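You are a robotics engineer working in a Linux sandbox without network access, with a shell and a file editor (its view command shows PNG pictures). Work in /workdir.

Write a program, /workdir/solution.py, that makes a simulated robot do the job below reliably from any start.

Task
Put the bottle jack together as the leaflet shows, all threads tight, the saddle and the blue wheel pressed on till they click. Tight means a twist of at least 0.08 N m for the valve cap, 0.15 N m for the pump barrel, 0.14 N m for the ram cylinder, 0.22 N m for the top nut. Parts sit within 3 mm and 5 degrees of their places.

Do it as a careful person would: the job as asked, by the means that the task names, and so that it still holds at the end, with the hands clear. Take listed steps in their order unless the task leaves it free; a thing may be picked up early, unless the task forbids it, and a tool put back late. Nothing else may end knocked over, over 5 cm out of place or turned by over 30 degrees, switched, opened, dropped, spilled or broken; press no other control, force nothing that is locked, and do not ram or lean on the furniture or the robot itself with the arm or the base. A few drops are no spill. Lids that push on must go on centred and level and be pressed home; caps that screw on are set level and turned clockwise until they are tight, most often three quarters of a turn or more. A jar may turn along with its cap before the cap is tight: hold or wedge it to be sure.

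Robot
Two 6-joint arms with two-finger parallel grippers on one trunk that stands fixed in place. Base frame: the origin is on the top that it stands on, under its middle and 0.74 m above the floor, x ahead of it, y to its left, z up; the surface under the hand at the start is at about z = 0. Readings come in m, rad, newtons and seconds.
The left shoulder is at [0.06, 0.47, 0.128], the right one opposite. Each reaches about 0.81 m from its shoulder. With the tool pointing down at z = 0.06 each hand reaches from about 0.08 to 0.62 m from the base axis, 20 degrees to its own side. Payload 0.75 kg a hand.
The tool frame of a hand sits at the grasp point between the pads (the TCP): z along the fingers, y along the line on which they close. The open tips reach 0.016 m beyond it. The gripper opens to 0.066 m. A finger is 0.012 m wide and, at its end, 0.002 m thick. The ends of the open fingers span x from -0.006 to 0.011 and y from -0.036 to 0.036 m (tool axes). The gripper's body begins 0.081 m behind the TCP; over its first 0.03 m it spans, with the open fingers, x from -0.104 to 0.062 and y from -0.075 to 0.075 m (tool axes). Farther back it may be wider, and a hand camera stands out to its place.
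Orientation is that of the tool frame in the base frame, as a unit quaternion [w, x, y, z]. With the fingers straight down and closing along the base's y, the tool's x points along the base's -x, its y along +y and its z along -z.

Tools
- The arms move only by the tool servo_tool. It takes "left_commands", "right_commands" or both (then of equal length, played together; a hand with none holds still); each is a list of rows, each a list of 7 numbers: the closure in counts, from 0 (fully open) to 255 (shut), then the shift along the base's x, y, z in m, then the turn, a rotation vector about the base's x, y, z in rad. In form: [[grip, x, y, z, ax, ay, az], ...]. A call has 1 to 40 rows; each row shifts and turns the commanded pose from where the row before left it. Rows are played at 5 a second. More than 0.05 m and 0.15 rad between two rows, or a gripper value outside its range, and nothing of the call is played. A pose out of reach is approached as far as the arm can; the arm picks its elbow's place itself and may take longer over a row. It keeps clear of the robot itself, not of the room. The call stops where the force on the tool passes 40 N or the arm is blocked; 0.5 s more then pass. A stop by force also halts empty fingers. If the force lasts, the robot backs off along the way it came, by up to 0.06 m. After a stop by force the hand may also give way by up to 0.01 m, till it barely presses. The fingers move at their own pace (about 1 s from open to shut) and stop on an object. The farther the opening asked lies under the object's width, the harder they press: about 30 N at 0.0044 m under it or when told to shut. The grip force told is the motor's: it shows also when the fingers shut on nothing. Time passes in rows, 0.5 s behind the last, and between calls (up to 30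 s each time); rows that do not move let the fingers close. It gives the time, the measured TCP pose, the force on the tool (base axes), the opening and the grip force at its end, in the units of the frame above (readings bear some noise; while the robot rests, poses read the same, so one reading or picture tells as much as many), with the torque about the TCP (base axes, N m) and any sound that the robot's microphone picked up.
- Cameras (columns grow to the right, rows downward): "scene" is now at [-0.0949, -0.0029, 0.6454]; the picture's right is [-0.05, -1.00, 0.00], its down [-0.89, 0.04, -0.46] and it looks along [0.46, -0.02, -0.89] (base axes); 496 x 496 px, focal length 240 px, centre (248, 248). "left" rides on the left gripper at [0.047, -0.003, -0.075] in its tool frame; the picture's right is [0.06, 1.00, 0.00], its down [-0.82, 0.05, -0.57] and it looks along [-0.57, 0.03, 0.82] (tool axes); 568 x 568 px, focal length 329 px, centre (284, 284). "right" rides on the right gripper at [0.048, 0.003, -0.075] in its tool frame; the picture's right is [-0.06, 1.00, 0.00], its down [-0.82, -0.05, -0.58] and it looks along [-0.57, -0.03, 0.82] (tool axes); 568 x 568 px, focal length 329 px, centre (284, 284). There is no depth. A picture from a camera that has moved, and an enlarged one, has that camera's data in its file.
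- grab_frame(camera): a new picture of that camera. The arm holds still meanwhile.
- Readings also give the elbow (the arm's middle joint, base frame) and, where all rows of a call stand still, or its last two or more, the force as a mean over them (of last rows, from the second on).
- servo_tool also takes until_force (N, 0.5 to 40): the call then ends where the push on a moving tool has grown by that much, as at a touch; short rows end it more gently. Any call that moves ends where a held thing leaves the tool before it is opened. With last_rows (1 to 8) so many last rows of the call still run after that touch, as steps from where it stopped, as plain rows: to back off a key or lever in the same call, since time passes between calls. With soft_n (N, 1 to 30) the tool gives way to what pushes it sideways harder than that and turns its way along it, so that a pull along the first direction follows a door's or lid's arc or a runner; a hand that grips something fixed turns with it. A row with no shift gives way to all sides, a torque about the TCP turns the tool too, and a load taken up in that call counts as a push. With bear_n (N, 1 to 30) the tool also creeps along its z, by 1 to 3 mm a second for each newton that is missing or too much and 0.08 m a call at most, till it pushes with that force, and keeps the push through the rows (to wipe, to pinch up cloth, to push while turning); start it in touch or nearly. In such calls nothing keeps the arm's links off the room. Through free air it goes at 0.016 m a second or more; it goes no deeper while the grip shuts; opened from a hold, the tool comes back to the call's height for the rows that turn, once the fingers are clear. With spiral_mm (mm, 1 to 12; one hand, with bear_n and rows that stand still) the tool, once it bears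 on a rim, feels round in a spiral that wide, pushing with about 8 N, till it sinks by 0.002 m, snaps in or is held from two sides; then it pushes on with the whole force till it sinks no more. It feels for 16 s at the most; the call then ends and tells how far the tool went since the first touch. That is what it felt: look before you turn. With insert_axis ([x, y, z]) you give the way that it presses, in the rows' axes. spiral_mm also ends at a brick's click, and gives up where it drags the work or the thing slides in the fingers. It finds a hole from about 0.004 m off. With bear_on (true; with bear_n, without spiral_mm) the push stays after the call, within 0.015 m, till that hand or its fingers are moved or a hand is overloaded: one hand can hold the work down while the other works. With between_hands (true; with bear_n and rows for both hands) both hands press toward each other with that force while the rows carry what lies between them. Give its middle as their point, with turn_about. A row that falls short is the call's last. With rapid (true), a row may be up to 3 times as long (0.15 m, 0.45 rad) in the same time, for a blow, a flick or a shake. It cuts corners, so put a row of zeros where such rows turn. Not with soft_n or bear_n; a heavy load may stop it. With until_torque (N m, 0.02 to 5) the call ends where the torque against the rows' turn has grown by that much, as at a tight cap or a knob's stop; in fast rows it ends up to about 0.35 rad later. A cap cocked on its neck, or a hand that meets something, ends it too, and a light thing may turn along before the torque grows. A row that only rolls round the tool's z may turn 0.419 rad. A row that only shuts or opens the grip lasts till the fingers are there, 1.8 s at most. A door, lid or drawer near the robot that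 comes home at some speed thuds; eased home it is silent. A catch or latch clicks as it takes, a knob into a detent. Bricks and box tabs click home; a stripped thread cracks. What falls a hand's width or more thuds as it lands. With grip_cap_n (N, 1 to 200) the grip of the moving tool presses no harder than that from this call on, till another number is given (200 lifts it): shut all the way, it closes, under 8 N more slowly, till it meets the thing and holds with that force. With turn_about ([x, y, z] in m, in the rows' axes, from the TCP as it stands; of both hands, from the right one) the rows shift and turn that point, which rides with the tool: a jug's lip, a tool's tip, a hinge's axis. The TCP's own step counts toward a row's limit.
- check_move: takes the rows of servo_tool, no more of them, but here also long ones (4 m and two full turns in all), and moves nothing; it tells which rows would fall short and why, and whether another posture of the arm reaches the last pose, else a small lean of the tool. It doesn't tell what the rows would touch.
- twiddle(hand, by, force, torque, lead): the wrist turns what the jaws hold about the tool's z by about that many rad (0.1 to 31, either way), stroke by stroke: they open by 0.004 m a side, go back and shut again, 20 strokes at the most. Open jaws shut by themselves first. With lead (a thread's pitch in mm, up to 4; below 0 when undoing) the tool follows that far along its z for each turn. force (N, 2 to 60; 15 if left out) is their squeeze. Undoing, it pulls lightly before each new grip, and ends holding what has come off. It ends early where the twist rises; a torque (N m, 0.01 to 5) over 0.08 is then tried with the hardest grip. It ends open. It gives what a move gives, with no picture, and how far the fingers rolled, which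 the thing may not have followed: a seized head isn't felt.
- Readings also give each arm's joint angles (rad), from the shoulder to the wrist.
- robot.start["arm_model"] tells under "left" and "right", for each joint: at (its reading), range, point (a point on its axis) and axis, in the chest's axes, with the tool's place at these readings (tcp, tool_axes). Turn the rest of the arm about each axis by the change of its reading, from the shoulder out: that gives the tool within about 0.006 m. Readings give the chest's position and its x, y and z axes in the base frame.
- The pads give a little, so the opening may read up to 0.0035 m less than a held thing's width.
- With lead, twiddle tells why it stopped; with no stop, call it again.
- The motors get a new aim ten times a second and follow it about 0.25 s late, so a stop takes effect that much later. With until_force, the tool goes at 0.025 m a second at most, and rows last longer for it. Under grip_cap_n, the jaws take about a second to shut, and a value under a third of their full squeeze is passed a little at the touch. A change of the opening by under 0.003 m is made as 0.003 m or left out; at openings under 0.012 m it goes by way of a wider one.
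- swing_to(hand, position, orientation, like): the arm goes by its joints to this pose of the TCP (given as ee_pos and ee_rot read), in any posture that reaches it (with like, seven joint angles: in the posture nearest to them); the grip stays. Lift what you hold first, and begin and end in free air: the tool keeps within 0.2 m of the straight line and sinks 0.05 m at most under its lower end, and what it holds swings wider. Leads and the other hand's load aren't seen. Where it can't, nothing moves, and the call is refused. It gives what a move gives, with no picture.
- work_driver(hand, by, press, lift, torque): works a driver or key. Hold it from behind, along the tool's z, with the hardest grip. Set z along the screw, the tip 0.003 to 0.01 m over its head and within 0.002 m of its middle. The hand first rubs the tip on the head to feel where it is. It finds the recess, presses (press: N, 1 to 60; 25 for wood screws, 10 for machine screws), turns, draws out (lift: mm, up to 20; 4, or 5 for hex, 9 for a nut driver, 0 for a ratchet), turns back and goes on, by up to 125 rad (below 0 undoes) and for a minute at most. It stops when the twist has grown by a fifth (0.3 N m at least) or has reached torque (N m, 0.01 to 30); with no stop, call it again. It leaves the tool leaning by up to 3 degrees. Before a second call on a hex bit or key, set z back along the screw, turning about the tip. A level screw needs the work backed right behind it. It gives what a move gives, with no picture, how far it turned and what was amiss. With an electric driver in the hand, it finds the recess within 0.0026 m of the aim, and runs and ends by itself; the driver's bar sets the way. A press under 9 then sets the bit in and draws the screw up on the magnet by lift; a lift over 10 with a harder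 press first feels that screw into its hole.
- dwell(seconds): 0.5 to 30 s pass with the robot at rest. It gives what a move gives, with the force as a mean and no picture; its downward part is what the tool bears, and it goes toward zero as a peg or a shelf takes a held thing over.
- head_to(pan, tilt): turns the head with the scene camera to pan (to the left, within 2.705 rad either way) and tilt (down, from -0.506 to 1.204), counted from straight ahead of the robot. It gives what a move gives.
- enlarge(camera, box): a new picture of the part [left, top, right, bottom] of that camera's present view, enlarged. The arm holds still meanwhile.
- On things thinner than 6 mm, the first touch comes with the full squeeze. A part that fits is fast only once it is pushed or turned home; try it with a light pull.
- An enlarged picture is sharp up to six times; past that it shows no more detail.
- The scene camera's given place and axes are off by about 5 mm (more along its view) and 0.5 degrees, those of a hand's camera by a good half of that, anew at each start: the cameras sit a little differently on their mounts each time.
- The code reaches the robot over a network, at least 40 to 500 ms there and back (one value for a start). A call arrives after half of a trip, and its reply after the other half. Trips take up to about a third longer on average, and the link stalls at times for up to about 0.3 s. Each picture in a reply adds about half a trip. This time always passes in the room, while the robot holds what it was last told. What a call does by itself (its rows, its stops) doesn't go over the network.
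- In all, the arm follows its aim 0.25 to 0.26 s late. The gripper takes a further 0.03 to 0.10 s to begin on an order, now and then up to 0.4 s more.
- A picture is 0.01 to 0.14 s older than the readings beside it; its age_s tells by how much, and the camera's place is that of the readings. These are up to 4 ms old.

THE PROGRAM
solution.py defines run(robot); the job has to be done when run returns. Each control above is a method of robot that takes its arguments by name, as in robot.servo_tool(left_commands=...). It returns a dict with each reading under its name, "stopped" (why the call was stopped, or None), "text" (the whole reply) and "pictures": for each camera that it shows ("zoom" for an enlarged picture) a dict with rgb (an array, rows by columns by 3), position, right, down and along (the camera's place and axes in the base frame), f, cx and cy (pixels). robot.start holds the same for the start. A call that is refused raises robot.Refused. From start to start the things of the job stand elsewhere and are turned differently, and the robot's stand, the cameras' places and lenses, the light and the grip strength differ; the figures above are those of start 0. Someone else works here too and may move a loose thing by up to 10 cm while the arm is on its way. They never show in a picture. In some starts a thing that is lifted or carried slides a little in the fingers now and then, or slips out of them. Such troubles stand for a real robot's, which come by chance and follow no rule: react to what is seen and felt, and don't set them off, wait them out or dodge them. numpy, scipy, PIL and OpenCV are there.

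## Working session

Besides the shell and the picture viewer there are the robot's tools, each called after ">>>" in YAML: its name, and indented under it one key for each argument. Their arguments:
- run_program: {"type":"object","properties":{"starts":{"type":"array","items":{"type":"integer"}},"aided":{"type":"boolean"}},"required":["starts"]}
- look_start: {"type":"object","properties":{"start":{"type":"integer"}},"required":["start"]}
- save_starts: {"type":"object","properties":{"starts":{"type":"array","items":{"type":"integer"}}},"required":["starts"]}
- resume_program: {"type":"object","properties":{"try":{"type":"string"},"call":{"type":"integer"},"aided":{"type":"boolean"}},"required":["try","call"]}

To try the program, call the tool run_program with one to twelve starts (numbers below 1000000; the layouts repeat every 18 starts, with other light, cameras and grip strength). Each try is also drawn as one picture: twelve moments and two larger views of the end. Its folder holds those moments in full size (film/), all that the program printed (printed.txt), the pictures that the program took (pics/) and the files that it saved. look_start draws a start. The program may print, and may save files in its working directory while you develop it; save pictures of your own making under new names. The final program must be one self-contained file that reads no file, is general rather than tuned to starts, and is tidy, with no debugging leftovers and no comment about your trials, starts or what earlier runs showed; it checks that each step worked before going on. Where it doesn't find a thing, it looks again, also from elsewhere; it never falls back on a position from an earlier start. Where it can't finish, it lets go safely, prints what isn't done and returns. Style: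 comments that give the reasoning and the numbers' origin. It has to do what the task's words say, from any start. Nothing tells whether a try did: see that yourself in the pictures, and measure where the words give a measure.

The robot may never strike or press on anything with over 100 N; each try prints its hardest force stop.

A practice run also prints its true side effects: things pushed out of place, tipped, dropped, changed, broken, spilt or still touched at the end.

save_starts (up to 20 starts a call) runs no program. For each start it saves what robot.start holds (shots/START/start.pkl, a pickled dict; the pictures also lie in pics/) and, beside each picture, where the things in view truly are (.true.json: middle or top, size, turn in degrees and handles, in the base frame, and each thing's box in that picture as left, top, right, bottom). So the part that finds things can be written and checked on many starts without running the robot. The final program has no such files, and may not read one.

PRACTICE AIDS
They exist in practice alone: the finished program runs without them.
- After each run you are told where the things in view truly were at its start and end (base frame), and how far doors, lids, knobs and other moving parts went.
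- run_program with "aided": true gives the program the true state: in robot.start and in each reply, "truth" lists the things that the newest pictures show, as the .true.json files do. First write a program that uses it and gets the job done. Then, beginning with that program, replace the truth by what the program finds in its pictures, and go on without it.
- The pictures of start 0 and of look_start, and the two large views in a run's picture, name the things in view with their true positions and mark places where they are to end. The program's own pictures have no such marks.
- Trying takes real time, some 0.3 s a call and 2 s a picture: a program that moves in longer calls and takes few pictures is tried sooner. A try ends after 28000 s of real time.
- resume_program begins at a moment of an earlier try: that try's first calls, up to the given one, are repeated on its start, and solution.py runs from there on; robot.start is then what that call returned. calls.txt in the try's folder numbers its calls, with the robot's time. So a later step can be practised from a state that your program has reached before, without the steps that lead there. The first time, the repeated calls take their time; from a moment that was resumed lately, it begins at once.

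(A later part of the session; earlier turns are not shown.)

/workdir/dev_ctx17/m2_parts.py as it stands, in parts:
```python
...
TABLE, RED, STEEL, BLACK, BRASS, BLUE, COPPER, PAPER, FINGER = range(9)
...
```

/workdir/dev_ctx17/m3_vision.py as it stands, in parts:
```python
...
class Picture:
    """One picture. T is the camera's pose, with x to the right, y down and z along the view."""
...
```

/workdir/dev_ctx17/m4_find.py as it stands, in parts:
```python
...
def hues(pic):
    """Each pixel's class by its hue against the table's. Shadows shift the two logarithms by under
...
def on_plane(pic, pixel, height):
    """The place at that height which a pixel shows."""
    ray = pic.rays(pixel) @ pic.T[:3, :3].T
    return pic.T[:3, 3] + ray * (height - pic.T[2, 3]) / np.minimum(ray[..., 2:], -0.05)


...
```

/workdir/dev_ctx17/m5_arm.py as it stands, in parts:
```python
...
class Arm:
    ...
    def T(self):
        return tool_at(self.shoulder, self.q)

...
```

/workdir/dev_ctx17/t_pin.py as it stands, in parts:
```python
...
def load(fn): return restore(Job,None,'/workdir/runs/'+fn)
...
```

```bash
cd /workdir/dev; cat m7*.py; grep -n "def on_table" -A14 m4*.py
```

```text
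# ---------------------------------------------------------------- the bench and what is on it

class Thing:
    def __init__(self, kind, T):
        self.kind, self.T = kind, T
        self.fitted = []   # the solids of the parts that have been put on it
        self.either_way = kind in EITHER_WAY
        self.doubtful = False   # whether it may have fallen, and has not been seen from close up since

    @property
    def solids(self):
        return SHAPE[self.kind] + self.fitted

    @property
    def body(self):
        return self.solids, self.T

    @property
    def centre(self):
        return carry(self.T, middle(SHAPE[self.kind]))

    def overlaps(self, other):
        points = carry(inv(other.T) @ self.T, np.vstack([skin_of(self.kind), middle(SHAPE[self.kind])]))
        return min(solid.gaps(points).min() for solid in SHAPE[other.kind]) < -1.5 * MM


@functools.lru_cache(None)
def skin_of(kind):
    return np.vstack([solid.skin(8 * MM) for solid in SHAPE[kind]])


def seen_by(pic, bodies):
    return [(solids, inv(pic.T) @ T) for solids, T in bodies]


def heavy(arm):
    return arm.load is not None and arm.load[0].kind in HEAVY


def upright(T):
    """The pose on the table that is nearest to T."""
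    return pose([*T[:2, 3], 0], Z * yaw_of(T))


# Where a hand waits: outside the scene camera's view of the table.
PARKED = {side: joints_for(T, pose((0.25, T[1, 3], 0.28), DOWN)) for side, T in SHOULDER.items()}
# How far these are apt to be off, as the task gives it: the six joints, the camera's place and turn,
# and the shoulder's place and tilt.
ARM_DOUBT = np.array([2 * DEG] * 6 + [2.5 * MM] * 3 + [0.35 * DEG] * 3 + [2.5 * MM] * 3 + [0.45 * DEG] * 2)


def with_errors(arm, errors):
    """The joints' offsets, the camera's mount and the shoulder's pose for such a list of errors."""
    return errors[:6], nudged(arm.told_mount, errors[6:12]), nudged(SHOULDER[arm.side], [*errors[12:], 0])


def camera_at(arm, read, errors):
    offsets, mount, shoulder = with_errors(arm, errors)
    return tool_at(shoulder, read + offsets) @ mount


class Bench:
    """What is known of the table, and the ways to look at it and to move over it."""

    def __init__(self, robot):
        self.robot = robot
        self.arms = {side: Arm(robot, side) for side in SHOULDER}
        self.base = Thing("base", None)
        self.loose = []
        self.fixtures = []
        self.to_fit = list(STEPS)
        self.placed = False              # whether the first of those parts has been left on its seat
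        self.scene_error = np.zeros(3)   # by how much the scene camera misplaces things
        self.last_seen = None            # where the part was that went missing last
        self.refuted = []                # the things that were not there when a hand came for them
        self.lifted = set()              # the kinds of the parts that the hands have lifted

    def other(self, arm):
        return next(other for other in self.arms.values() if other is not arm)

    def bodies(self, without=()):
        return [thing.body for thing in [self.base, *self.loose, *self.fixtures] if thing.T is not None and thing not in without]

    def robot_bodies(self):
        return [(STAND, np.eye(4))] + [body for arm in self.arms.values() for body in arm_bodies(arm)]

    def missing(self):
        """The kinds of the parts that are still to be fitted and are not known to be anywhere."""
        wanted = collections.Counter(seat.kind for seat in self.to_fit[self.placed:])
        wanted.subtract(thing.kind for thing in self.loose + [arm.load[0] for arm in self.arms.values() if arm.load])
        return list(wanted.elements())

    def room(self, arm, without=()):
        bodies = self.bodies(without) + arm_bodies(self.other(arm))
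        # The head makes out the ram by its top alone, and can't before the leaflet or the wall.
        if "ram" in self.missing():
            bodies.append(([box(FINGER, -130, 300, -700, 700, 0, 140)], self.fixtures[0].T))
        return Room(arm, bodies)

    def travel(self, arm, q, margin=0.025):
        """Bring an arm through free air to these joint angles; the less room there is, the slower.
        A heavy part would swivel between the fingers if the hand were to tilt on the way."""
        load = carry(arm.load[1], skin_of(arm.load[0].kind)) if arm.load else None
        room = self.room(arm)
        for steady in (True, False)[not heavy(arm):]:
            for share, speed in ((1, 0.03), (0.5, 0.02), (0.25, 0.012)):
                way = room.way(arm.q, q, arm.width, load, margin * share, steady)
                if way is not None:
                    log("travel", arm.side, steady, share, len(way)) if share < 1 or heavy(arm) else None
                    arm.jolted |= heavy(arm) and not steady
                    return arm.follow(way, speed)
        raise Trouble("there is no free way for the %s arm" % arm.side)

    @staticmethod
    def parked(arm):
        return np.linalg.norm((arm.T - tool_at(arm.shoulder, PARKED[arm.side]))[:3, 3]) < 0.05

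    def park(self, *arms):
        for arm in arms:
            if not self.parked(arm):
                place = tool_at(arm.shoulder, PARKED[arm.side])[:3, 3]
                turned = (arm.joints(pose(place, turn(Z * yaw) @ arm.T[:3, :3])) for yaw in np.arange(0, FULL, 0.3))
                self.travel(arm, max(turned, key=leeway) if heavy(arm) else PARKED[arm.side])

    def views_of(self, arm, aim, near, far):
        """Joint angles from which the hand looks down at a point from so far, with the line of sight."""
        chance = np.random.default_rng(1)
        for _ in range(400):
            rot = turn(np.r_[chance.normal(size=2) * 0.45, 0]) @ turn(Z * chance.uniform(-np.pi, np.pi)) @ DOWN
            # The point is to be a little above the picture's middle, where the fingers don't hide it.
            point = carry(arm.mount, unit([0, -0.3, 1]) * chance.uniform(near, far))
            q, sight = arm.joints(pose(aim - rot @ point, rot)), rot @ unit(point - arm.mount[:3, 3])
            if leeway(q) > 0 and sight[2] < -0.6:
                yield q, sight

    def go_and_look(self, arm, aim, far, along=-Z):
        """A picture of a point by that hand, taken as nearly along a direction as can be, or None."""
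        self.park(self.other(arm))
        room = self.room(arm)
        for q, _ in sorted(self.views_of(arm, aim, far, far + 0.04),
                           key=lambda view: np.linalg.norm(view[1] - along) + 0.08 * np.abs(view[0] - arm.q).sum()):
            if room.clearance(q, OPEN) > 0.025:
                self.travel(arm, q)
                return arm.look()
        return None

    def nearer_arm(self, point):
        return self.arms["left" if point[1] > 0 else "right"]

    # ------------------------------------------------------------ finding things

    def overview(self):
        """The table as the scene camera sees it: as a whole, and put together from enlarged parts."""
        shot = self.robot.grab_frame(camera="scene")["pictures"]["scene"]
        side, size = int(0.5 * shot["f"]), shot["rgb"].shape[1]
        tiles = []
        for row, columns in enumerate(([-1.5, -0.5, 0.5], [-2, -1, 0, 1])):
            top = int(shot["cy"] - 0.46 * shot["f"]) + row * side
            for column in columns:
                left = int(np.clip(shot["cx"] + column * side, 0, size - side))
                tiles.append(self.robot.enlarge(camera="scene", box=[left, top, left + side, top + side])["pictures"]["zoom"])
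        pics = Picture(shot), mosaic(tiles)
        for pic in pics:
            pic.T = shifted(pic.T, -self.scene_error)
        return pics

    def hidden(self, pic, thing):
        """The share of a thing that lies behind others, or outside the picture."""
        points = carry(inv(pic.T) @ thing.T, skin_of(thing.kind))
        far = cast(seen_by(pic, self.robot_bodies() + self.bodies(without=[thing])), unit(points))[0]
        pixels = pic.pixels(points)
        return np.mean((far < np.linalg.norm(points, axis=1)) | ~pic.inside(pixels) | ~pic.colours(pixels[None])[0].any(axis=1))

    def take_stock(self, pic, any_rest):
        """Add to the loose things those of the missing ones that the picture shows."""
        known = self.bodies() + self.robot_bodies()
        free = open_table(pic, self.bodies(without=self.fixtures[1:]) + self.robot_bodies())   # rings lie on the rack
        found = [(score, Thing(kind, T)) for kind in sorted(set(self.missing()))
                 for score, T in sightings(pic, SHAPE[kind], MAIN_HUE.get(kind, GREY), RESTS[kind][:None if any_rest else 1],
                                           free, seen_by(pic, known))]

        def merit(sighting):
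            """A part that has never been lifted will hardly rest otherwise than it was laid out."""
            score, thing = sighting
            as_laid = np.allclose(thing.T[2], RESTS[thing.kind][0][0][2], atol=0.005)
            return score + as_laid * (0.02 if thing.kind in self.lifted else 0.08)

        def enough(thing):
            """The score that a sighting needs. The ram shows so little colour that much passes for it."""
            return 0.66 + 0.1 * (thing.kind == "ram") + 0.08 * sum(
                other.kind == thing.kind and np.linalg.norm(other.centre - thing.centre) < 0.04 for other in self.refuted)

        for score, thing in sorted(found, key=merit, reverse=True):
            if (score > enough(thing) and thing.kind in self.missing() and self.hidden(pic, thing) < 0.6
                    and not any(thing.overlaps(t) or t.overlaps(thing) for t in self.loose)):
                self.loose.append(thing)
                thing.doubtful = any_rest
                thing.score = score  # DEV
        log("stock", self.missing(), pic=pic, things=[(t.kind, t.T, getattr(t, "score", 0)) for t in self.loose], base=self.base.T)

    def inspect(self, thing):
        """Tell from close up, and a little from the side, how a thing rests. What was seen before holds if that fails."""
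        arm = self.nearer_arm(thing.centre)
        pic = self.go_and_look(arm, thing.centre, 0.17, unit(unit(thing.centre - arm.shoulder[:3, 3]) - 2 * Z))
        self.loose.remove(thing)
        if pic is not None:
            self.take_stock(pic, any_rest=True)
        if thing.kind in self.missing():
            self.loose.append(thing)
        for other in self.loose:
            other.doubtful &= np.linalg.norm(other.centre - thing.centre) > 0.05

    def find_base(self, pic):
        free = open_table(pic, self.robot_bodies() + [self.fixtures[0].body])
        found = sightings(pic, self.base.solids, RED, RESTS["base"], free)
        log("base found", [round(score, 2) for score, _ in found[:3]])
        if not found or found[0][0] < 0.55:
            raise Trouble("the base is not to be seen")
        self.base.T = found[0][1]

    def survey(self):
        """Clear the view, find the leaflet, the base and the parts, and learn the arms' errors."""
        # The hands start over everything, and the straight way to the side leads up and off the leaflet.
        for arm in self.arms.values():
            arm.line_to(tool_at(arm.shoulder, PARKED[arm.side]), speed=0.03)
        for pan, tilt in ((0, 1.05), (0.15, 1.0), (-0.15, 1.1)):
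            self.robot.head_to(pan=pan, tilt=tilt)
            whole, close = self.overview()
            self.fixtures = [Thing("leaflet", find_leaflet(whole))]
            with contextlib.suppress(Trouble):
                self.find_base(close)
                break
        else:
            raise Trouble("the base is not to be seen")
        self.take_stock(close, any_rest=False)
        self.place_rack()
        seen = self.base.T
        self.calibrate()
        # The hands now know the base's place better than the head's camera does. More than
        # that camera can be off by means that the base has been moved meanwhile.
        if np.linalg.norm((seen - self.base.T)[:3, 3]) < 0.02:
            self.scene_error = (seen - self.base.T)[:3, 3]
        for thing in self.loose + self.fixtures:
            thing.T = shifted(thing.T, -self.scene_error)
        self.search(any_rest=False)

    def still_there(self, pic, thing):
        """Whether the picture shows a thing at its place, give or take the camera's error, or can't tell."""
        others = seen_by(pic, self.robot_bodies() + self.bodies(without=[thing]))
        reach = 0.015 * pic.f / np.linalg.norm(thing.centre - pic.T[:3, 3])
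        return self.hidden(pic, thing) > 0.4 or settle(pic, thing.solids, thing.T, reach, others)[0] > 0.6

    def refresh(self):
        """Look the table over again with the head, for whatever has been moved or has fallen."""
        self.park(*self.arms.values())
        pic = self.overview()[1]
        base_stays = self.still_there(pic, self.base)
        gone = [thing for thing in self.loose if not self.still_there(pic, thing)]
        log("refresh", base_stays, [thing.kind for thing in gone])
        self.loose = [thing for thing in self.loose if thing not in gone]
        if not base_stays:
            self.find_base(pic)
        self.take_stock(pic, any_rest=True)

    def search(self, any_rest):
        """Look over the table with the hands for what is missing, nearest to where it was last."""
        spots = [np.array([x, y, 0]) for y in (0.37, 0.13, -0.13, -0.37) for x in (0.48, 0.3, 0.12)]
        if self.last_seen is not None:
            spots.sort(key=lambda spot: np.linalg.norm(spot - self.last_seen))
        for spot in spots:
            pic = self.go_and_look(self.nearer_arm(spot), spot, 0.3) if self.missing() else None
            if pic is not None:
                self.take_stock(pic, any_rest)
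        self.place_rack()

    def place_rack(self):
        """The rack has the table's colour, so its pose is taken from the three rings on it."""
        rings = [thing for thing in self.loose if thing.kind in ("seal", "washer") and thing.T[2, 3] > 0.01]
        for count in (3, 2) if len(self.fixtures) == 1 else ():
            trials = []
            for spots, some in itertools.product(itertools.permutations(RACK, count), itertools.combinations(rings, count)):
                if all(ring.kind == kind for ring, (kind, _) in zip(some, spots)):
                    model, seen = np.array([at for _, at in spots]) * MM, np.array([ring.centre for ring in some])
                    (x, y, _), (u, v, _) = (model - model.mean(axis=0)).T, (seen - seen.mean(axis=0)).T
                    T = pose(seen.mean(axis=0) * [1, 1, 0], Z * np.arctan2(x @ v - y @ u, x @ u + y @ v)) @ pose(-model.mean(axis=0))
                    trials.append((np.abs(carry(T, model) - seen)[:, :2].max(), T))
            miss, T = min(trials, key=lambda trial: trial[0], default=(np.inf, None))
            if miss < 0.01:
                return self.fixtures.append(Thing("rack", T))

    # ------------------------------------------------------------ the base, and the arms' errors

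    def base_in(self, pic, arm):
        """The base's pose in the camera's axes and how sure that is, when it may be centimetres
        and several degrees from where it is thought to be."""
        solids, best = self.base.solids, (0, None, None)
        others = seen_by(pic, self.bodies(without=[self.base])) + arm.in_view()
        for roll in (0, -5 * DEG, 5 * DEG):
            T = inv(pic.T) @ self.base.T
            sight = unit(carry(T, middle(solids)))
            T = pose(rot=sight * roll) @ T
            T = pose(rot=swing(sight, pic.rays(best_shift(pic, solids, T, 0.25 * pic.f, others)[1]))) @ T
            for reach in (20, 10, 5):
                T, share, info = fit(pic, solids, T, [0.015] * 3 + [0.1] * 3, others, reach)
            if share > best[0]:
                best = share, T, info
            if share > 0.6:
                break
        return best

    def measure_base(self):
        """Take the base's place anew from a look by the nearer hand."""
        arm = self.nearer_arm(self.base.centre)
        pic = self.go_and_look(arm, self.base.centre, 0.25)
        share, seen, _ = self.base_in(pic, arm) if pic else (0, None, None)
        log("measure base", share, share and step_between(self.base.T, pic.T @ seen) * ([1e3] * 3 + [1 / DEG] * 3))
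        if share > 0.4:
            self.base.T = upright(pic.T @ seen)

    def telling_views(self, arm, count):
        """Joint angles from which the base is seen so as to tell the most about the arm's errors."""
        room, offers = self.room(arm), []
        for far in (0.27, 0.34):
            for q, _ in self.views_of(arm, carry(self.base.T, [0, 0, 0.03]), far - 0.08, far) if len(offers) < 2 * count else ():
                if room.clearance(q, OPEN, enough=0.05) > 0.045:
                    camera = camera_at(arm, q, 0 * ARM_DOUBT)
                    J = np.array([step_between(camera, camera_at(arm, q, 1e-4 * e)) / 1e-4 for e in np.eye(len(ARM_DOUBT))])
                    J = np.c_[J.T, step_map(inv(self.base.T) @ camera)[:, [0, 1, 5]]]
                    offers.append((q, J.T @ np.diag(1 / np.square([0.5 * MM] * 3 + [0.003] * 3)) @ J))
        known, chosen = np.diag(1 / np.r_[ARM_DOUBT, [0.02] * 3] ** 2), []
        for _ in range(min(count, len(offers))):
            q, info = offers.pop(int(np.argmax([np.linalg.slogdet(known + info)[1] for _, info in offers])))
            known, chosen = known + info, chosen + [q]
        return sorted(chosen, key=lambda q: q[5])

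    def solve_arms(self, views):
        """The arms' errors and the base's poses that explain the views, and what is left unexplained. A view
        is (arm, angles as read, the base in the camera's axes, weights, number of the base's place)."""
        guess, size = self.base.T, 2 * len(ARM_DOUBT)
        doubt = np.r_[ARM_DOUBT, ARM_DOUBT, [0.1, 0.1, 1] * (views[-1][4] + 1)]

        def unpack(x):
            x = x * doubt
            return (dict(zip(self.arms.values(), x[:size].reshape(2, -1))),
                    [nudged(guess, [dx, dy, 0, 0, 0, yaw]) for dx, dy, yaw in x[size:].reshape(-1, 3)])

        def misses(x):
            errors, bases = unpack(x)
            return np.concatenate([weights @ step_between(seen, inv(camera_at(arm, read, errors[arm])) @ bases[place])
                                   for arm, read, seen, weights, place in views] + [x])

        result = least_squares(misses, np.zeros(len(doubt)), method="lm", ftol=1e-4)
        return *unpack(result.x), 2 * result.cost

    def calibrate(self):
        """Look at the base from several sides with each hand, and work out the arms' errors from that."""
        views, cost, place = [], 0, 0
        for arm in self.arms.values():
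            for q in self.telling_views(arm, 7):
                self.travel(arm, q, margin=0.045)
                pic = arm.look()
                share, seen, info = self.base_in(pic, arm)
                log("view", arm.side, share, q, pic=pic, seen=seen)
                if share < 0.5:
                    self.park(arm)
                    self.find_base(self.overview()[1])
                    continue
                # The joints' readings have steps of 1.5 mrad, which bounds what a view can tell.
                floor = step_map(inv(seen)) @ np.diag([0.3 * MM] * 3 + [0.0012] * 3)
                weights = np.linalg.cholesky(np.linalg.inv(np.linalg.inv(info) + floor @ floor.T)).T
                result = self.solve_arms(views + [(arm, arm.read, seen, weights, place)])
                if result[2] > cost + 80:   # far more than the six numbers of a view may add: the base was moved
                    place += 1
                    result = self.solve_arms(views + [(arm, arm.read, seen, weights, place)])
                views.append((arm, arm.read, seen, weights, place))
                errors, bases, cost = result
                self.base.T = bases[-1]
                for each in self.arms.values():
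                    each.offsets, each.mount, each.shoulder = with_errors(each, errors[each])
                log("  cost", cost, place, arm.offsets / DEG, errors[arm][6:] * 1e3, self.base.T[:2, 3] * 1e3, yaw_of(self.base.T) / DEG)
            self.park(arm)
            if sum(view[0] is arm for view in views) < 4:
                raise Trouble("the %s hand does not see the base well" % arm.side)
101:def on_table(pic, pixels, ahead=0.8):
102-    """Whether pixels look at the table, up to so far ahead of the robot."""
103-    x, y, _ = np.moveaxis(on_plane(pic, pixels, 0), -1, 0)
104-    return (x > -0.02) & (x < ahead) & (np.abs(y) < 0.64)
105-
106-
107-def middle(solids):
108-    points = np.vstack([s.points for s in solids])
109-    return (points.min(axis=0) + points.max(axis=0)) / 2
110-
111-
112-def best_shift(pic, solids, T, reach, others=()):
113-    """The pixel, within reach of where the middle of a body is expected, at which its colours are
114-    best shown, and the score there. T is in the camera's axes."""
115-    stencil = Stencil(pic, solids, T, others)
```

```bash
cd /workdir/dev; ls ../runs/056_start176/ | head -40; ls ../runs/056_start176/pics | tail -30; grep -n -i "trouble\|stock\|Stopped" ../runs/056_start176/printed.txt | cut -c1-150 | head -40; sed -n 95,236p m4*.py
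```

```text
calls.pkl
calls.txt
film
film.png
log.pkl
log.txt
pics
printed.txt
replies.txt
solution.py
state_0.pkl
state_1.pkl
state_10.pkl
state_11.pkl
state_12.pkl
state_13.pkl
state_14.pkl
state_15.pkl
state_2.pkl
state_3.pkl
state_4.pkl
state_5.pkl
state_6.pkl
state_7.pkl
state_8.pkl
state_9.pkl
state_placed.pkl
state_trouble1290.pkl
state_trouble1768.pkl
state_trouble1818.pkl
state_trouble1879.pkl
state_trouble1934.pkl
state_trouble1990.pkl
state_trouble2045.pkl
state_trouble2101.pkl
state_trouble2156.pkl
state_trouble2212.pkl
state_trouble2267.pkl
state_trouble443.pkl
state_trouble939.pkl
575_left.json
575_left.png
582_left.json
582_left.png
856_left.json
856_left.png
859_left.json
859_left.png
863_left.json
863_left.png
877_left.json
877_left.png
880_left.json
880_left.png
888_left.json
888_left.png
901_left.json
901_left.png
906_left.json
906_left.png
910_left.json
910_left.png
952_left.json
952_left.png
956_right.json
956_right.png
971_right.json
971_right.png
982_right.json
982_right.png
1:Trouble with the barrel: the barrel slipped out of the fingers.
2:Trouble with the cylinder: the cylinder slipped out of the fingers.
3:Trouble with the tank: the tank does not go in.
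4:Trouble with the plunger: the plunger does not go in.
5:Trouble with the lever: the lever is not where it was.
6:Trouble with the lever: the lever is not to be seen.
7:Trouble with the lever: the lever is not to be seen.
8:Trouble with the lever: the lever is not to be seen.
9:Trouble with the lever: the lever is not to be seen.
10:Trouble with the lever: the lever is not to be seen.
11:Trouble with the lever: the lever is not to be seen.
12:Trouble with the lever: the lever is not to be seen.
13:Trouble with the lever: the lever is not to be seen.
14:Stopped, as the lever is not to be seen. Not fitted: lever, pin, handle.
def on_plane(pic, pixel, height):
    """The place at that height which a pixel shows."""
    ray = pic.rays(pixel) @ pic.T[:3, :3].T
    return pic.T[:3, 3] + ray * (height - pic.T[2, 3]) / np.minimum(ray[..., 2:], -0.05)


def on_table(pic, pixels, ahead=0.8):
    """Whether pixels look at the table, up to so far ahead of the robot."""
    x, y, _ = np.moveaxis(on_plane(pic, pixels, 0), -1, 0)
    return (x > -0.02) & (x < ahead) & (np.abs(y) < 0.64)


def middle(solids):
    points = np.vstack([s.points for s in solids])
    return (points.min(axis=0) + points.max(axis=0)) / 2


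def best_shift(pic, solids, T, reach, others=()):
    """The pixel, within reach of where the middle of a body is expected, at which its colours are
    best shown, and the score there. T is in the camera's axes."""
    stencil = Stencil(pic, solids, T, others)
    steps = int(reach / stencil.step) + 1
    scores = stencil.scores(hues(pic), steps)
    row, column = np.unravel_index(scores.argmax(), scores.shape)
    return scores[row, column], pic.pixels(carry(T, middle(solids))) + (np.array([column, row]) - steps) * stencil.step


def match(pic, solids, T, reach, others=()):
    """Slide a body over the table, by up to reach pixels, to where its colours are. Gives the
    score and the pose; T is in the base frame."""
    score, pixel = best_shift(pic, solids, inv(pic.T) @ T, reach, others)
    centre = carry(T, middle(solids))
    return score, shifted(T, on_plane(pic, pixel, centre[2]) - centre)


def spun(solids, T, angle):
    """The pose of a body that is turned on the spot."""
    centre = carry(T, middle(solids))
    return pose(centre, Z * angle) @ pose(-centre) @ T


def settle(pic, solids, T, reach, others=()):
    """Fit a body that rests on the table to the picture, within reach pixels: first by its colours, as gleams
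    and shadows have edges too. Gives a score of up to 1, and the pose, in which it rests as it did."""
    # A tall body's top shifts by more pixels than its middle does, so the first match may overshoot.
    for reach in (reach, 0.4 * reach, 0.15 * reach)[:3 if reach > 8 else 1]:
        score, T = match(pic, solids, T, reach, others)
    half = np.abs(carry(pose(rot=T[:3, :3]), np.vstack([s.points for s in solids]) - middle(solids))[:, :2]).max()
    for step in (0.003 / half, -0.003 / half, 0.0015 / half, -0.0015 / half) if abs(T[2, 2]) < 0.5 or half > 0.04 else ():
        for _ in range(5):
            trial = match(pic, solids, spun(solids, T, step), 4, others)
            if trial[0] <= score:
                break
            score, T = trial
    centre = carry(T, middle(solids))
    frame, found = pose(centre), inv(pic.T) @ T
    for reach in (max(6, 2.5 * MM * pic.f / np.linalg.norm(centre - pic.T[:3, 3])), 4):
        found, share, _ = fit(pic, solids, found, [3 * MM, 3 * MM, 0.3 * MM, 0.002, 0.002, 0.1], others, reach,
                              inv(pic.T) @ T, inv(T) @ frame)
    colour = Stencil(pic, solids, found, others).scores(hues(pic), 0)[0, 0]
    moved = pic.T @ found @ inv(T) @ frame
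    level = pose([*moved[:2, 3], centre[2]], Z * yaw_of(moved)) @ inv(frame) @ T
    return (colour + min(share / 0.75, 1)) / 2, level


def patches(pic, hue, free):
    """The patches of one class where free allows, as (middle pixel, half size in pixels, area in m^2)."""
    mask = cv2.morphologyEx(((hues(pic) == hue) & free).astype(np.uint8), cv2.MORPH_OPEN, np.ones((2, 2)))
    mask = cv2.morphologyEx(mask, cv2.MORPH_CLOSE, np.ones((5, 5)))
    _, _, stats, centres = cv2.connectedComponentsWithStats(mask)
    found = []
    for (_, _, w, h, area), centre in zip(stats[1:], centres[1:]):
        scale = np.linalg.norm(on_plane(pic, centre, 0.015) - pic.T[:3, 3]) / pic.f
        if area * scale ** 2 > 50 * MM ** 2:
            found.append((centre, max(w, h) / 2, area * scale ** 2))
    return found


def sightings(pic, solids, hue, rests, free, others=()):
    """Where in the picture a body could be that shows mostly that hue, as a list of (score, pose)."""
    marked = [s for s in solids if s.stuff == hue] or solids
    found = []
    for pixel, half, area in patches(pic, hue, free):
        for rest, period in rests:
            centre = carry(rest, middle(marked))
            if hue == GREY and rest[2, 2] > 0.9:
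                centre[2] = carry(rest, 2 * middle(solids) * Z)[2]
            length = np.ptp(carry(rest, np.vstack([s.points for s in solids]))[:, :2], axis=0).max()
            trials = []
            for yaw in np.arange(0, period, max(6 * DEG, min(20 * DEG, 0.018 / length))) if period else [0]:
                T = pose(on_plane(pic, pixel, centre[2]), Z * yaw) @ pose(-centre) @ rest
                if not trials:
                    shown = Stencil(pic, solids, inv(pic.T) @ T)
                    scale = np.linalg.norm(carry(T, middle(marked)) - pic.T[:3, 3]) / pic.f * shown.step
                    if area < 0.3 * np.sum(shown.look == hue) * scale ** 2:
                        break
                trials.append(match(pic, solids, T, half + 4))
            trials.sort(key=lambda trial: -trial[0])
            kept = []
            for score, T in trials:
                if score > max(0.35, trials[0][0] - 0.15) and all(np.linalg.norm(turn_of(inv(T) @ K)) > 0.5 for K in kept):
                    kept.append(T)
            for T in kept[:3]:
                score, T = settle(pic, solids, T, 4, others)
                # Black parts have a third of the table's brightness at most, steel ones over a half.
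                if hue == GREY and (Stencil(pic, solids, inv(pic.T) @ T).brightness(pic) < 0.44) != (solids[0].stuff == BLACK):
                    score -= 0.25
                found.append((score, T))
    return sorted(found, key=lambda sighting: -sighting[0])


def find_leaflet(pic):
    """The leaflet's foot is a straight notch in the table as seen from above: paper behind it,
    table before it and beside its ends."""
    cell = 4 * MM
    xs, ys = np.arange(0.25, 0.8, cell), np.arange(-0.6, 0.6, cell)
    grid = np.stack([*np.meshgrid(xs, ys, indexing="ij"), np.zeros((len(xs), len(ys)))], axis=-1)
    notch = np.zeros((20, 131), np.float32)
    notch[:5, 13:-13], notch[5:10, 13:-13] = 1 / 525, -1 / 525
    notch[10:, :13] = notch[10:, -13:] = 1 / 260
    notch[10:, 13:26] = notch[10:, -26:-13] = -1 / 260
    best = (-np.inf, None)
    for yaw in np.arange(-15, 15.1, 1) * DEG:
        at = pic.pixels(carry(inv(pic.T) @ pose(rot=Z * yaw), grid)).astype(np.float32)
        table = cv2.remap((hues(pic) == TABLE).astype(np.float32), at[..., 0], at[..., 1], cv2.INTER_LINEAR)
        scores = cv2.matchTemplate(table, notch, cv2.TM_CCORR) / 2
        i, j = np.unravel_index(scores.argmax(), scores.shape)
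        if scores[i, j] > best[0]:
            best = scores[i, j], pose(rot=Z * yaw) @ pose((xs[i + 5] - cell / 2, ys[j + 65], 0))
    return best[1]


def open_table(pic, bodies=()):
    """The pixels that show the table and are not covered by one of the bodies."""
    step = 4
    grid = pic.grid(step, beyond=step)
    free = on_table(pic, grid)
    owner = cast([(solids, inv(pic.T) @ T) for solids, T in bodies], pic.rays(grid[free]))[1]
    free[free] = owner < 0
    free = cv2.erode(free.astype(np.uint8), np.ones((3, 3)), borderValue=1)
    free = np.kron(free, np.ones((step, step), np.uint8))[2:pic.size[1] + 2, 2:pic.size[0] + 2] > 0
    return free & (cv2.erode(pic.rgb.max(axis=2), np.ones((7, 7))) > 0)   # a mosaic has empty corners
```

```bash
cd /workdir/dev; grep -n "lever\|handle\|STAND\|def lying\|def standing\|EITHER_WAY" m2*.py m6*.py m5*.py | cut -c1-220; sed -n '/^def lying/,$p' m2*.py
```

```text
m2_parts.py:72:    "lever": [box(BLACK, -8.7, 8.7, -7.9, 7.9, 0, 69), rod(BLACK, 9.4, 69, 107), hole(6.5, (0, 0, 107)),
m2_parts.py:75:    "handle": [rod(STEEL, 6, 0.3, 80), rod(RED, 11.25, 80, 163.5, 1.5)],
m2_parts.py:85:def lying(length, radius, other=None):
m2_parts.py:93:def standing(height=0.0):
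m2_parts.py:119:    "lever": [(lying(107, 9.2), FULL)],
m2_parts.py:121:    "handle": [(lying(165, 11), FULL)],
m2_parts.py:124:EITHER_WAY = {"spring": 20, "seal": 5, "washer": 2.4, "valve": 24, "cylinder": 115}
m6_room.py:17:STAND = [rod(FINGER, 50, 0, 55), box(FINGER, -200, 32, -32, 32, 0, 700),
m6_room.py:42:        self.solids = [(solid, inv(T)) for solids, T in [(STAND + GUARDS, np.eye(4)), *bodies] for solid in solids]
m6_room.py:87:        lever = np.array([0.5, 0.5, 0.4, 0.2, 0.25, 0.1])
m6_room.py:91:            shares = np.linspace(0, 1, int(np.linalg.norm((b - a) * lever) / 0.012) + 2)
m6_room.py:102:                need = min(margin, *(room + 0.15 * np.linalg.norm((steps[k] - end) * lever) for end, room in ends))
m6_room.py:131:            nodes = [min(tree, key=lambda node: np.linalg.norm((node[0] - q) * lever)) for tree in (mine, other)]
def lying(length, radius, other=None):
    """How a round part lies, with its middle over the origin and its z along x. With other, it
    rests on that radius at its own origin and on the first one at its far end."""
    other = radius if other is None else other
    slope = np.arctan2(radius - other, length)
    return pose((-length / 2 * MM, 0, other * MM), Y * (np.pi / 2 - slope))


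def standing(height=0.0):
    return pose((0, 0, height * MM))


def overturned(length):
    return pose((0, 0, length * MM), X * np.pi)


# The ways in which each kind rests, each with the turn after which it looks the same (0: any).
# The first is how it is laid out for the job; the others occur after a fall.
FULL, HALF = 2 * np.pi, np.pi
RESTS = {
    "base": [(standing(), FULL)],
    "valve": [(standing(), 0), (lying(24, 6), HALF)],
    "cap": [(standing(), 0), (lying(25, 14), FULL), (overturned(25), 0)],
    "washer": [(standing(16), 0), (standing(), 0)],
    "barrel": [(lying(41, 12.6), FULL), (standing(), 0), (overturned(41), 0)],
    "seal": [(standing(16), 0), (standing(), 0)],
    "cylinder": [(lying(115, 15.6), HALF), (standing(), 0)],
    "ram": [(standing(), 0), (lying(146, 11), FULL)],
    "tank": [(standing(), 0), (lying(90, 25), FULL), (overturned(90), 0)],
    "nut": [(standing(), FULL / 6), (overturned(26), FULL / 6), (lying(26, 27), FULL)],
    "wheel": [(standing(), 0), (lying(16.6, 12), FULL), (overturned(16.6), 0)],
    "saddle": [(standing(), 0), (lying(16, 15.5), FULL), (overturned(16), 0)],
    "spring": [(standing(), 0), (lying(20, 11), HALF)],
    "plunger": [(standing(), 0), (lying(36, 12.4, 5), FULL), (overturned(42), 0)],
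    "lever": [(lying(107, 9.2), FULL)],
    "pin": [(lying(56, 9.8), FULL), (overturned(56), 0)],
    "handle": [(lying(165, 11), FULL)],
}
# The parts whose ends look alike, with their lengths.
EITHER_WAY = {"spring": 20, "seal": 5, "washer": 2.4, "valve": 24, "cylinder": 115}


@functools.lru_cache(64)
def finger_solids(width):
    """Both fingers at an opening (mm), in the tool's axes. Each row: z, back and front x, inner and outer y from the
    half opening. The inner faces draw apart behind the tips, so the fingers pinch with their ends."""
    sections = [(16.6, -1.7, 8.4, 0, 1.3), (-30, -18, 17.5, 4.5, 22.5), (-44, -25, 27, 5.9, 27),
                (-52, -27, 28.5, 6.7, 28), (-75, -21, 21, 7, 28)]
    solids = []
    for side in (1, -1):
        rings = [[(x, side * (width / 2 + y), z) for x, y in ((x0, y0), (x1, y0), (x1, y1), (x0, y1))]
                 for z, x0, x1, y0, y1 in sections]
        solids += [Block(FINGER, a, b) for a, b in zip(rings, rings[1:])]
    return solids


# The gripper's body, its camera, the bracket across from that, and the wrist, in the tool's axes.
PALM = [box(FINGER, -22, 22, -78, 78, -95, -72), box(FINGER, -35, 35, -75, 75, -115, -95),
        box(FINGER, 35, 62, -22, 22, -115, -70), box(FINGER, -115, -35, -32, 32, -130, -90),
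        box(FINGER, -38, 38, -38, 38, -165, -115)]
```

```bash
cd /workdir/dev; ls ../runs/056_start176/pics | grep scene | grep png | sort -n | tr '\n' ' '; sed -n 10,40p m6*.py; sed -n 60,80p m2*.py; cat v.py; ls ../runs/056_start176/film
```

```text
000_scene.png 007_scene.png 494_scene.png 1001_scene.png 1369_scene.png 1843_scene.png 1890_scene.png 1948_scene.png 2003_scene.png 2059_scene.png 2114_scene.png 2170_scene.png 2225_scene.png 2281_scene.png def arm_bodies(arm):
    elbow, wrist, T = links(arm.shoulder, arm.q)
    return [(PALM + finger_solids(round(arm.width / MM)), T),
            ([link_solid(arm.shoulder[:3, 3], elbow, 60), link_solid(elbow, wrist, 40)], np.eye(4))]


# The mast with its foot, and the arms' pedestals.
STAND = [rod(FINGER, 50, 0, 55), box(FINGER, -200, 32, -32, 32, 0, 700),
         *(rod(FINGER, radius, 0, top, at=(60, y, 0)) for y in (470, -470) for radius, top in ((103, 20), (76, 100), (66, 170)))]


# The robot keeps its hands this far from its shoulders' axes, and refuses to go on otherwise. By its own readings, it also
# keeps these points of a hand (mm, tool's axes) so far from the middle of the arm's foot, as check_move tells.
GUARDS = [rod(FINGER, 88, 40, 190, at=(60, y, 0)) for y in (470, -470)]
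GUARDED = np.array([(0, y, z, far) for y in (36, -36) for z, far in ((-5, 123), (-59, 148))]) * MM


@functools.lru_cache(64)
def hand_skin(width):
    """Points on the hand in the tool's axes, each with the room that it wants beyond that of the tips."""
    undersides = [[(x, y, high[2]) for x in np.arange(low[0], high[0], 0.012)[1:] for y in np.arange(low[1], high[1], 0.012)[1:]]
                  for low, high in ((s.corners.min(axis=0), s.corners.max(axis=0)) for s in PALM[:4])]
    points = np.vstack([s.skin((3.5 if k % 4 == 0 else 8) * MM) for k, s in enumerate(finger_solids(width))]
                       + [s.skin(12 * MM) for s in PALM] + undersides)
    return points, np.interp(points[:, 2], [-0.08, 0.0], [4 * MM, 0])


class Room:
    """What an arm must keep clear of: the table, the robot's stand and a list of bodies."""

    def __init__(self, arm, bodies):
    "washer": [tube(COPPER, 7.4, 13.9, 0.2, 2.2)],
    "barrel": [tube(STEEL, 7.2, 12.8, 0.2, 13), tube(STEEL, 5.4, 12.8, 13, 35.8), tube(STEEL, 5.4, 8, 35.8, 40.8)],
    "seal": [tube(BLACK, 22, 27.25, 0.5, 4.5)],
    "cylinder": [tube(STEEL, 11.6, 16, 0.6, 114.4)],
    "ram": [rod(STEEL, 11, 0, 136.4, 1), rod(STEEL, 6, 136.4, 146, 1)],
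    "tank": [tube(RED, 22, 25.45, 0.4, 25), rod(BRASS, 25.45, 25, 59), rod(RED, 25.45, 59, 80), hole(16.6, (0, 0, 80)),
             tube(RED, 16.6, 25.45, 80, 84.5), tube(RED, 16.6, 20.5, 84.5, 89.5)],
    "nut": [tube(STEEL, 16.4, 27.2, 0.2, 3.5), prism(STEEL, polygon(6, 26.7), 3.5, 25.9), spot(11.6, (0, 0, 25.9))],
    "wheel": [rod(BLUE, 12.4, 0, 16.6)],
    "saddle": [rod(BLACK, 15.9, 0, 16, 1.4)],
    "spring": [tube(BLACK, 9, 11.2, 0.4, 19.4)],
    "plunger": [rod(STEEL, 5, 0.3, 35.6), rod(STEEL, 12.4, 35.6, 41.7, 0.8)],
    "lever": [box(BLACK, -8.7, 8.7, -7.9, 7.9, 0, 69), rod(BLACK, 9.4, 69, 107), hole(6.5, (0, 0, 107)),
              hole(4.5, (0, 7.9, 9), -X * np.pi / 2), hole(4.5, (0, -7.9, 9), X * np.pi / 2)],
    "pin": [rod(STEEL, 3.9, 0.3, 34.3), rod(BRASS, 10.3, 34.3, 55.7)],
    "handle": [rod(STEEL, 6, 0.3, 80), rod(RED, 11.25, 80, 163.5, 1.5)],
    # The rack, about its inner seal: the board, two rails under each seal, the washer's peg and a socket.
    "rack": [box(TABLE, -112, 117, -40, 40, 0, 6), *(box(TABLE, x - 3, x + 3, -35, 35, 6, 16) for x in (-93, -67, -13, 13)),
             rod(TABLE, 10, 6, 16, at=(58, -17, 0)), rod(TABLE, 5, 16, 23, at=(58, -17, 0)), rod(TABLE, 11, 6, 32, at=(100, 22, 0))],
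    # An A3 sheet on a stand that leans back by 30 degrees.
    "leaflet": [Block(PAPER, [(0, -210, 0), (150, -210, 0), (150, 210, 0), (0, 210, 0)],
"""usage: v.py run call[,call...] [size]  -> /tmp/a.png with overlays"""
from lib import *
def fitted(n): return SHAPE['base']+[s for e in STEPS[:len(STEPS)-n] for s in e.solids]
def draw(e,over=True):
    pic=e['pic']; w=e['text'].split()[0]; B=[]
    if w=='refind': B=[(SHAPE[e['kind']],inv(pic.T)@e['T'])]
    if w=='load': B=[(SHAPE[e['kind']],inv(e['mount'])@e['seen'])]
    if w=='base': B=[(fitted(e['n']),e['Tc'])]
    if w=='seated': B=[(SHAPE[e['kind']],e['Tc']),(fitted(e['n']),e['base'])]
    if w=='stock': B=[(SHAPE[k],inv(pic.T)@T) for k,T,_ in e['things']]
    oth=[(finger_solids(round(e['width']/MM)),inv(e['mount']))] if 'mount' in e else []
    return overlay(pic,B if over else [],others=oth)
if __name__=='__main__':
    E=entries(sys.argv[1]); size=int(sys.argv[3]) if len(sys.argv)>3 else 400; ims=[]; lab=[]
    for c in sys.argv[2].split(','):
        raw=c.endswith('r'); c=c.rstrip('r'); w=c.lstrip('0123456789'); n=int(c[:len(c)-len(w)])
        e=[e for e in E if e['call']==n and 'pic' in e and e['text'].startswith(w)][-1]
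        ims.append(cv2.resize(draw(e,not raw),(size,size),interpolation=cv2.INTER_AREA)); lab.append('%d %s'%(n,e['text'][:26]))
    sheet(ims,min(len(ims),max(1,1300//size)),labels=lab)
00_0s.png
01_84s.png
02_213s.png
03_422s.png
04_796s.png
05_1093s.png
06_1440s.png
07_1888s.png
08_2559s.png
09_2796s.png
10_3047s.png
11_3298s.png
```

View /workdir/runs/056_start176/film.png

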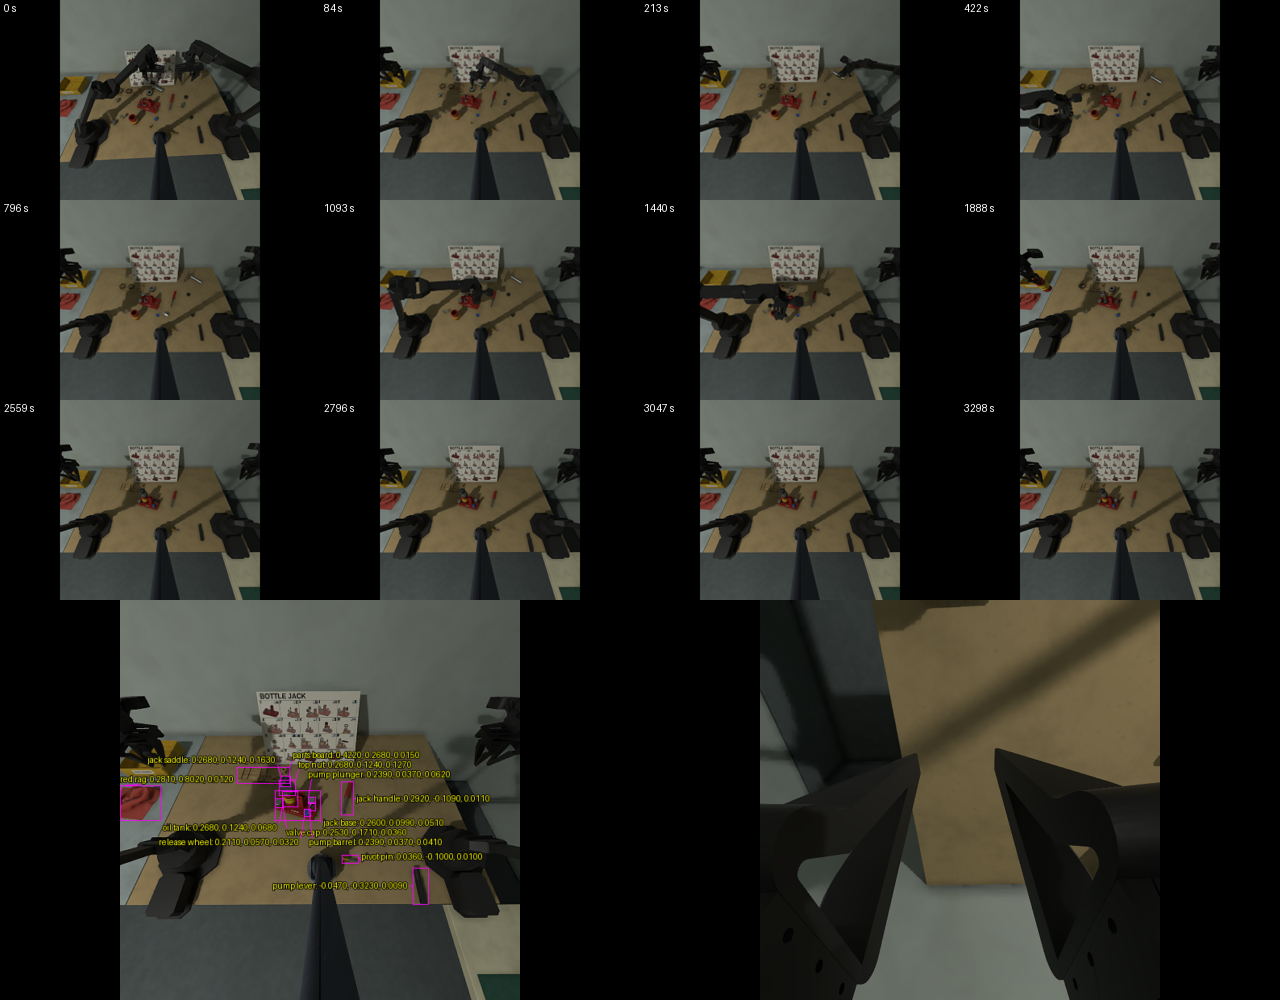

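```bash
cd /workdir/dev; export OMP_NUM_THREADS=1; cat lib.py; cat > /tmp/t.py <<'E'
from lib import *
import json
for run in ['056_start176','056_start163','056_start170','056_start179']:
    j=json.load(open('../runs/%s/pics/007_scene.json'%run))
    rgb=cv2.imread('../runs/%s/pics/007_scene.png'%run)[:,:,::-1].copy()
    j['rgb']=rgb
    pic=Picture(j)
    h=hues(pic)
    for col in (150,200,300,350):
        rows=np.nonzero(h[:,col]==TABLE)[0]
        rows=rows[rows<420]
        print(run,col,rows.max(),on_plane(pic,np.array([col,rows.max()+.5]),0).round(3))
    side=int(.5*pic.f); top=int(j['cy']-.46*pic.f)+2*side
    print('tiles bottom',top,on_plane(pic,np.array([248,top]),0).round(3))
E
python3 - < /tmp/t.py
```

```text
import glob,os,pickle,sys,time
from PIL import Image, ImageDraw
_d=os.path.dirname(os.path.abspath(__file__))
def source(): return ''.join(open(f).read() for f in sorted(glob.glob(_d+'/m[0-9]*.py')))
for _f in sorted(glob.glob(_d+'/m[0-9]*.py')): exec(compile(open(_f).read(),_f,'exec'))
np.set_printoptions(precision=2,suppress=True,linewidth=170)
def overlay(pic,bodies,scale=1,cols=((0,255,0),(0,255,255),(255,0,255),(255,255,0)),gain=1.4,others=()):
    im=np.clip(pic.rgb*gain,0,255).astype(np.uint8)
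    im=cv2.resize(im,None,fx=scale,fy=scale,interpolation=cv2.INTER_CUBIC)
    for i,(s,T) in enumerate(bodies):
        o=Outline(pic,s,T,[b for j,b in enumerate(bodies) if j!=i]+list(others))
        for p in pic.pixels(carry(T,o.points)):
            q=np.rint((p+.5)*scale-.5).astype(int); im[max(q[1],0):q[1]+1+(scale>=2),max(q[0],0):q[0]+1+(scale>=2)]=cols[i%len(cols)]
    return im
def sheet(ims,n,fn='/tmp/a.png',labels=None):
    h=max(i.shape[0] for i in ims); w=max(i.shape[1] for i in ims)
    W=Image.new('RGB',(w*n,h*((len(ims)+n-1)//n)))
    for k,i in enumerate(ims):
        im=Image.fromarray(np.ascontiguousarray(i))
        if labels: ImageDraw.Draw(im).text((3,3),str(labels[k]),fill=(255,255,255))
        W.paste(im,(w*(k%n),h*(k//n)))
    W.save(fn)
exec(open(_d+'/devhead.py').read())
def log(*a,**k):
    if os.environ.get("V"): print(*a)
def unpack(d):
    T=d['T']; p=Picture(dict(rgb=d['rgb'],f=d['f'],cx=d['centre'][0]+.5,cy=d['centre'][1]+.5,right=T[:3,0],down=T[:3,1],along=T[:3,2],position=T[:3,3])); p.read=d['read']; return p
def entries(run):
    f=open(glob.glob(f'{_d}/../runs/{run}*/log.pkl')[0],'rb'); out=[]
    while True:
        try: e=pickle.load(f)
        except EOFError: return out
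        out.append({k:(unpack(v) if isinstance(v,dict) and 'rgb' in v else v) for k,v in e.items()})
def calls(run,a=0,b=10**9):
    f=open(glob.glob(f'{_d}/../runs/{run}*/calls.pkl')[0],'rb'); out=[]
    while True:
        try: c=pickle.load(f)
        except EOFError: return out
        if c[0]>b: return out
        if c[0]>=a: out.append(c)
def rot_of(r,side):
    w,*x=r[side+'_ee_rot']; return Rotation.from_quat([*x,w]).as_matrix()
056_start176 150 377 [-0.1   0.25  0.  ]
056_start176 200 377 [-0.1   0.12  0.  ]
056_start176 300 376 [-0.1  -0.13  0.  ]
056_start176 350 376 [-0.1  -0.26  0.  ]
tiles bottom 365 [-0.07 -0.    0.  ]Traceback (most recent call last):
  File "<stdin>", line 4, in <module>
FileNotFoundError: [Errno 2] No such file or directory: '../runs/056_start163/pics/007_scene.json'
```

```bash
cd /workdir/dev; export OMP_NUM_THREADS=1; ls ../shots | tr '\n' ' '; cat > /tmp/t.py <<'E'
from lib import *
import json
np.set_printoptions(precision=3)
for d in sorted(glob.glob('../runs/056_*')):
  for fn in sorted(glob.glob(d+'/pics/*_scene.json'))[1:2]:
    j=json.load(open(fn))
    rgb=cv2.imread(fn[:-4]+'png')[:,:,::-1].copy()
    j['rgb']=rgb
    pic=Picture(j)
    h=hues(pic); out=[]
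    for col in (150,200,300,350):
        c=(h[:,col]==TABLE); r=330
        while c[r:r+4].any(): r+=1
        out.append(on_plane(pic,np.array([col,r-.5]),0)[0])
    print(d[-3:],np.array(out),pic.T[:3,3],round(pic.f))
E
python3 - < /tmp/t.py; sed -n 1,94p m4*.py | grep -n "on_table" ; grep -n "def mosaic" -A22 m3*.py m4*.py | cut -c1-190; sed -n '/^def hues/,/^class/p' m4*.py
```

```text
0 1 10 11 12 13 14 15 16 17 2 3 4 5 6 7 8 9 163 [-0.102 -0.105 -0.105 -0.105] [-0.092 -0.     0.648] 199
164 [-0.052 -0.054 -0.057 -0.057] [-0.092 -0.     0.648] 188
165 [-0.052 -0.052 -0.054 -0.052] [-0.092  0.     0.648] 217
166 [-0.047 -0.047 -0.047 -0.049] [-0.092  0.     0.648] 243
168 [-0.054 -0.054 -0.054 -0.054] [-0.092  0.     0.648] 233
170 [-0.101 -0.104 -0.104 -0.104] [-0.092 -0.     0.648] 196
171 [-0.066 -0.066 -0.068 -0.068] [-0.092  0.     0.648] 201
173 [-0.041 -0.041 -0.042 -0.042] [-0.092 -0.     0.648] 195
174 [-0.1   -0.1   -0.1   -0.102] [-0.092  0.     0.648] 222
176 [-0.101 -0.102 -0.1    0.014] [-0.092 -0.     0.648] 219
177 [-0.055 -0.055 -0.057 -0.06 ] [-0.092  0.     0.648] 210
179 [-0.044 -0.044 -0.044 -0.042] [-0.092 -0.     0.648] 203
18:        tan = lit & on_table(pic, pic.grid(3), 0.6) & (r > -0.1) & (r < 0.55) & (b > -0.9) & (r - b > 0.12)
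m3_vision.py:131:def mosaic(shots):
m3_vision.py-132-    """One picture from enlarged parts of the same view."""
m3_vision.py-133-    cx, cy = max(s["cx"] for s in shots), max(s["cy"] for s in shots)
m3_vision.py-134-    corners = [(round(cx - s["cx"]), round(cy - s["cy"])) for s in shots]
m3_vision.py-135-    h, w = shots[0]["rgb"].shape[:2]
m3_vision.py-136-    rgb = np.zeros((max(y for _, y in corners) + h, max(x for x, _ in corners) + w, 3), np.uint8)
m3_vision.py-137-    for (x, y), shot in zip(corners, shots):
m3_vision.py-138-        rgb[y:y + h, x:x + w] = shot["rgb"]
m3_vision.py-139-    return Picture({**shots[0], "rgb": rgb, "cx": cx, "cy": cy})
def hues(pic):
    """Each pixel's class by its hue against the table's. Shadows shift the two logarithms by under
    0.1; grey things lie 0.3 toward blue, brass 0.5 from it, and red paint 0.8 toward red. Shadows
    leave the table half of its brightness, so what has but a fifth is a black part."""
    if pic.hues is None:
        rgb = cv2.GaussianBlur(pic.rgb, (0, 0), 0.8) + 6
        red, blue = np.log(rgb[..., 0] / rgb[..., 1]), np.log(rgb[..., 2] / rgb[..., 1])
        r, b, lit = red[::3, ::3], blue[::3, ::3], rgb[::3, ::3, 1] > 35
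        tan = lit & on_table(pic, pic.grid(3), 0.6) & (r > -0.1) & (r < 0.55) & (b > -0.9) & (r - b > 0.12)
        if tan.sum() > 200:
            # In a warm light, paper and steel pass for tan too, but the table is the more so.
            tan &= np.abs(r - b - np.percentile((r - b)[tan], 70)) < 0.15
            red, blue = red - np.median(r[tan]), blue - np.median(b[tan])
            pic.level = np.median(pic.rgb[::3, ::3, 1][tan])
        label = np.full(red.shape, TABLE, np.uint8)
        label[(blue - 0.5 * red > 0.17) | (pic.rgb[..., 1] < 0.2 * pic.level)] = GREY
        label[blue < -0.3] = BRASS
        label[(red > 0.25) & (blue < 0.05 - 0.15 * red) & (red > -0.8 * blue)] = COPPER
        label[(red > 0.4) & (blue >= 0.05 - 0.15 * red)] = RED
        label[(red > 0.05) & (blue > 0.27)] = RED   # paint with a sheen on it
        label[blue - red > 1.0] = BLUE
        pic.hues = label
    return pic.hues


def looks(pic, stuff, rays, normal):
    """The class that a surface shows. Bright steel shows the grey room only where it mirrors
    something above the horizon; elsewhere it takes on the colour of what lies around it."""
    rising = (rays - 2 * np.sum(rays * normal, axis=1)[:, None] * normal) @ pic.T[2, :3] > 0.1
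    look = np.where(np.isin(stuff, (BLACK, PAPER, FINGER)), GREY, stuff)
    return np.where((stuff == STEEL) & ~rising, MIRROR, look)


class Stencil:
```

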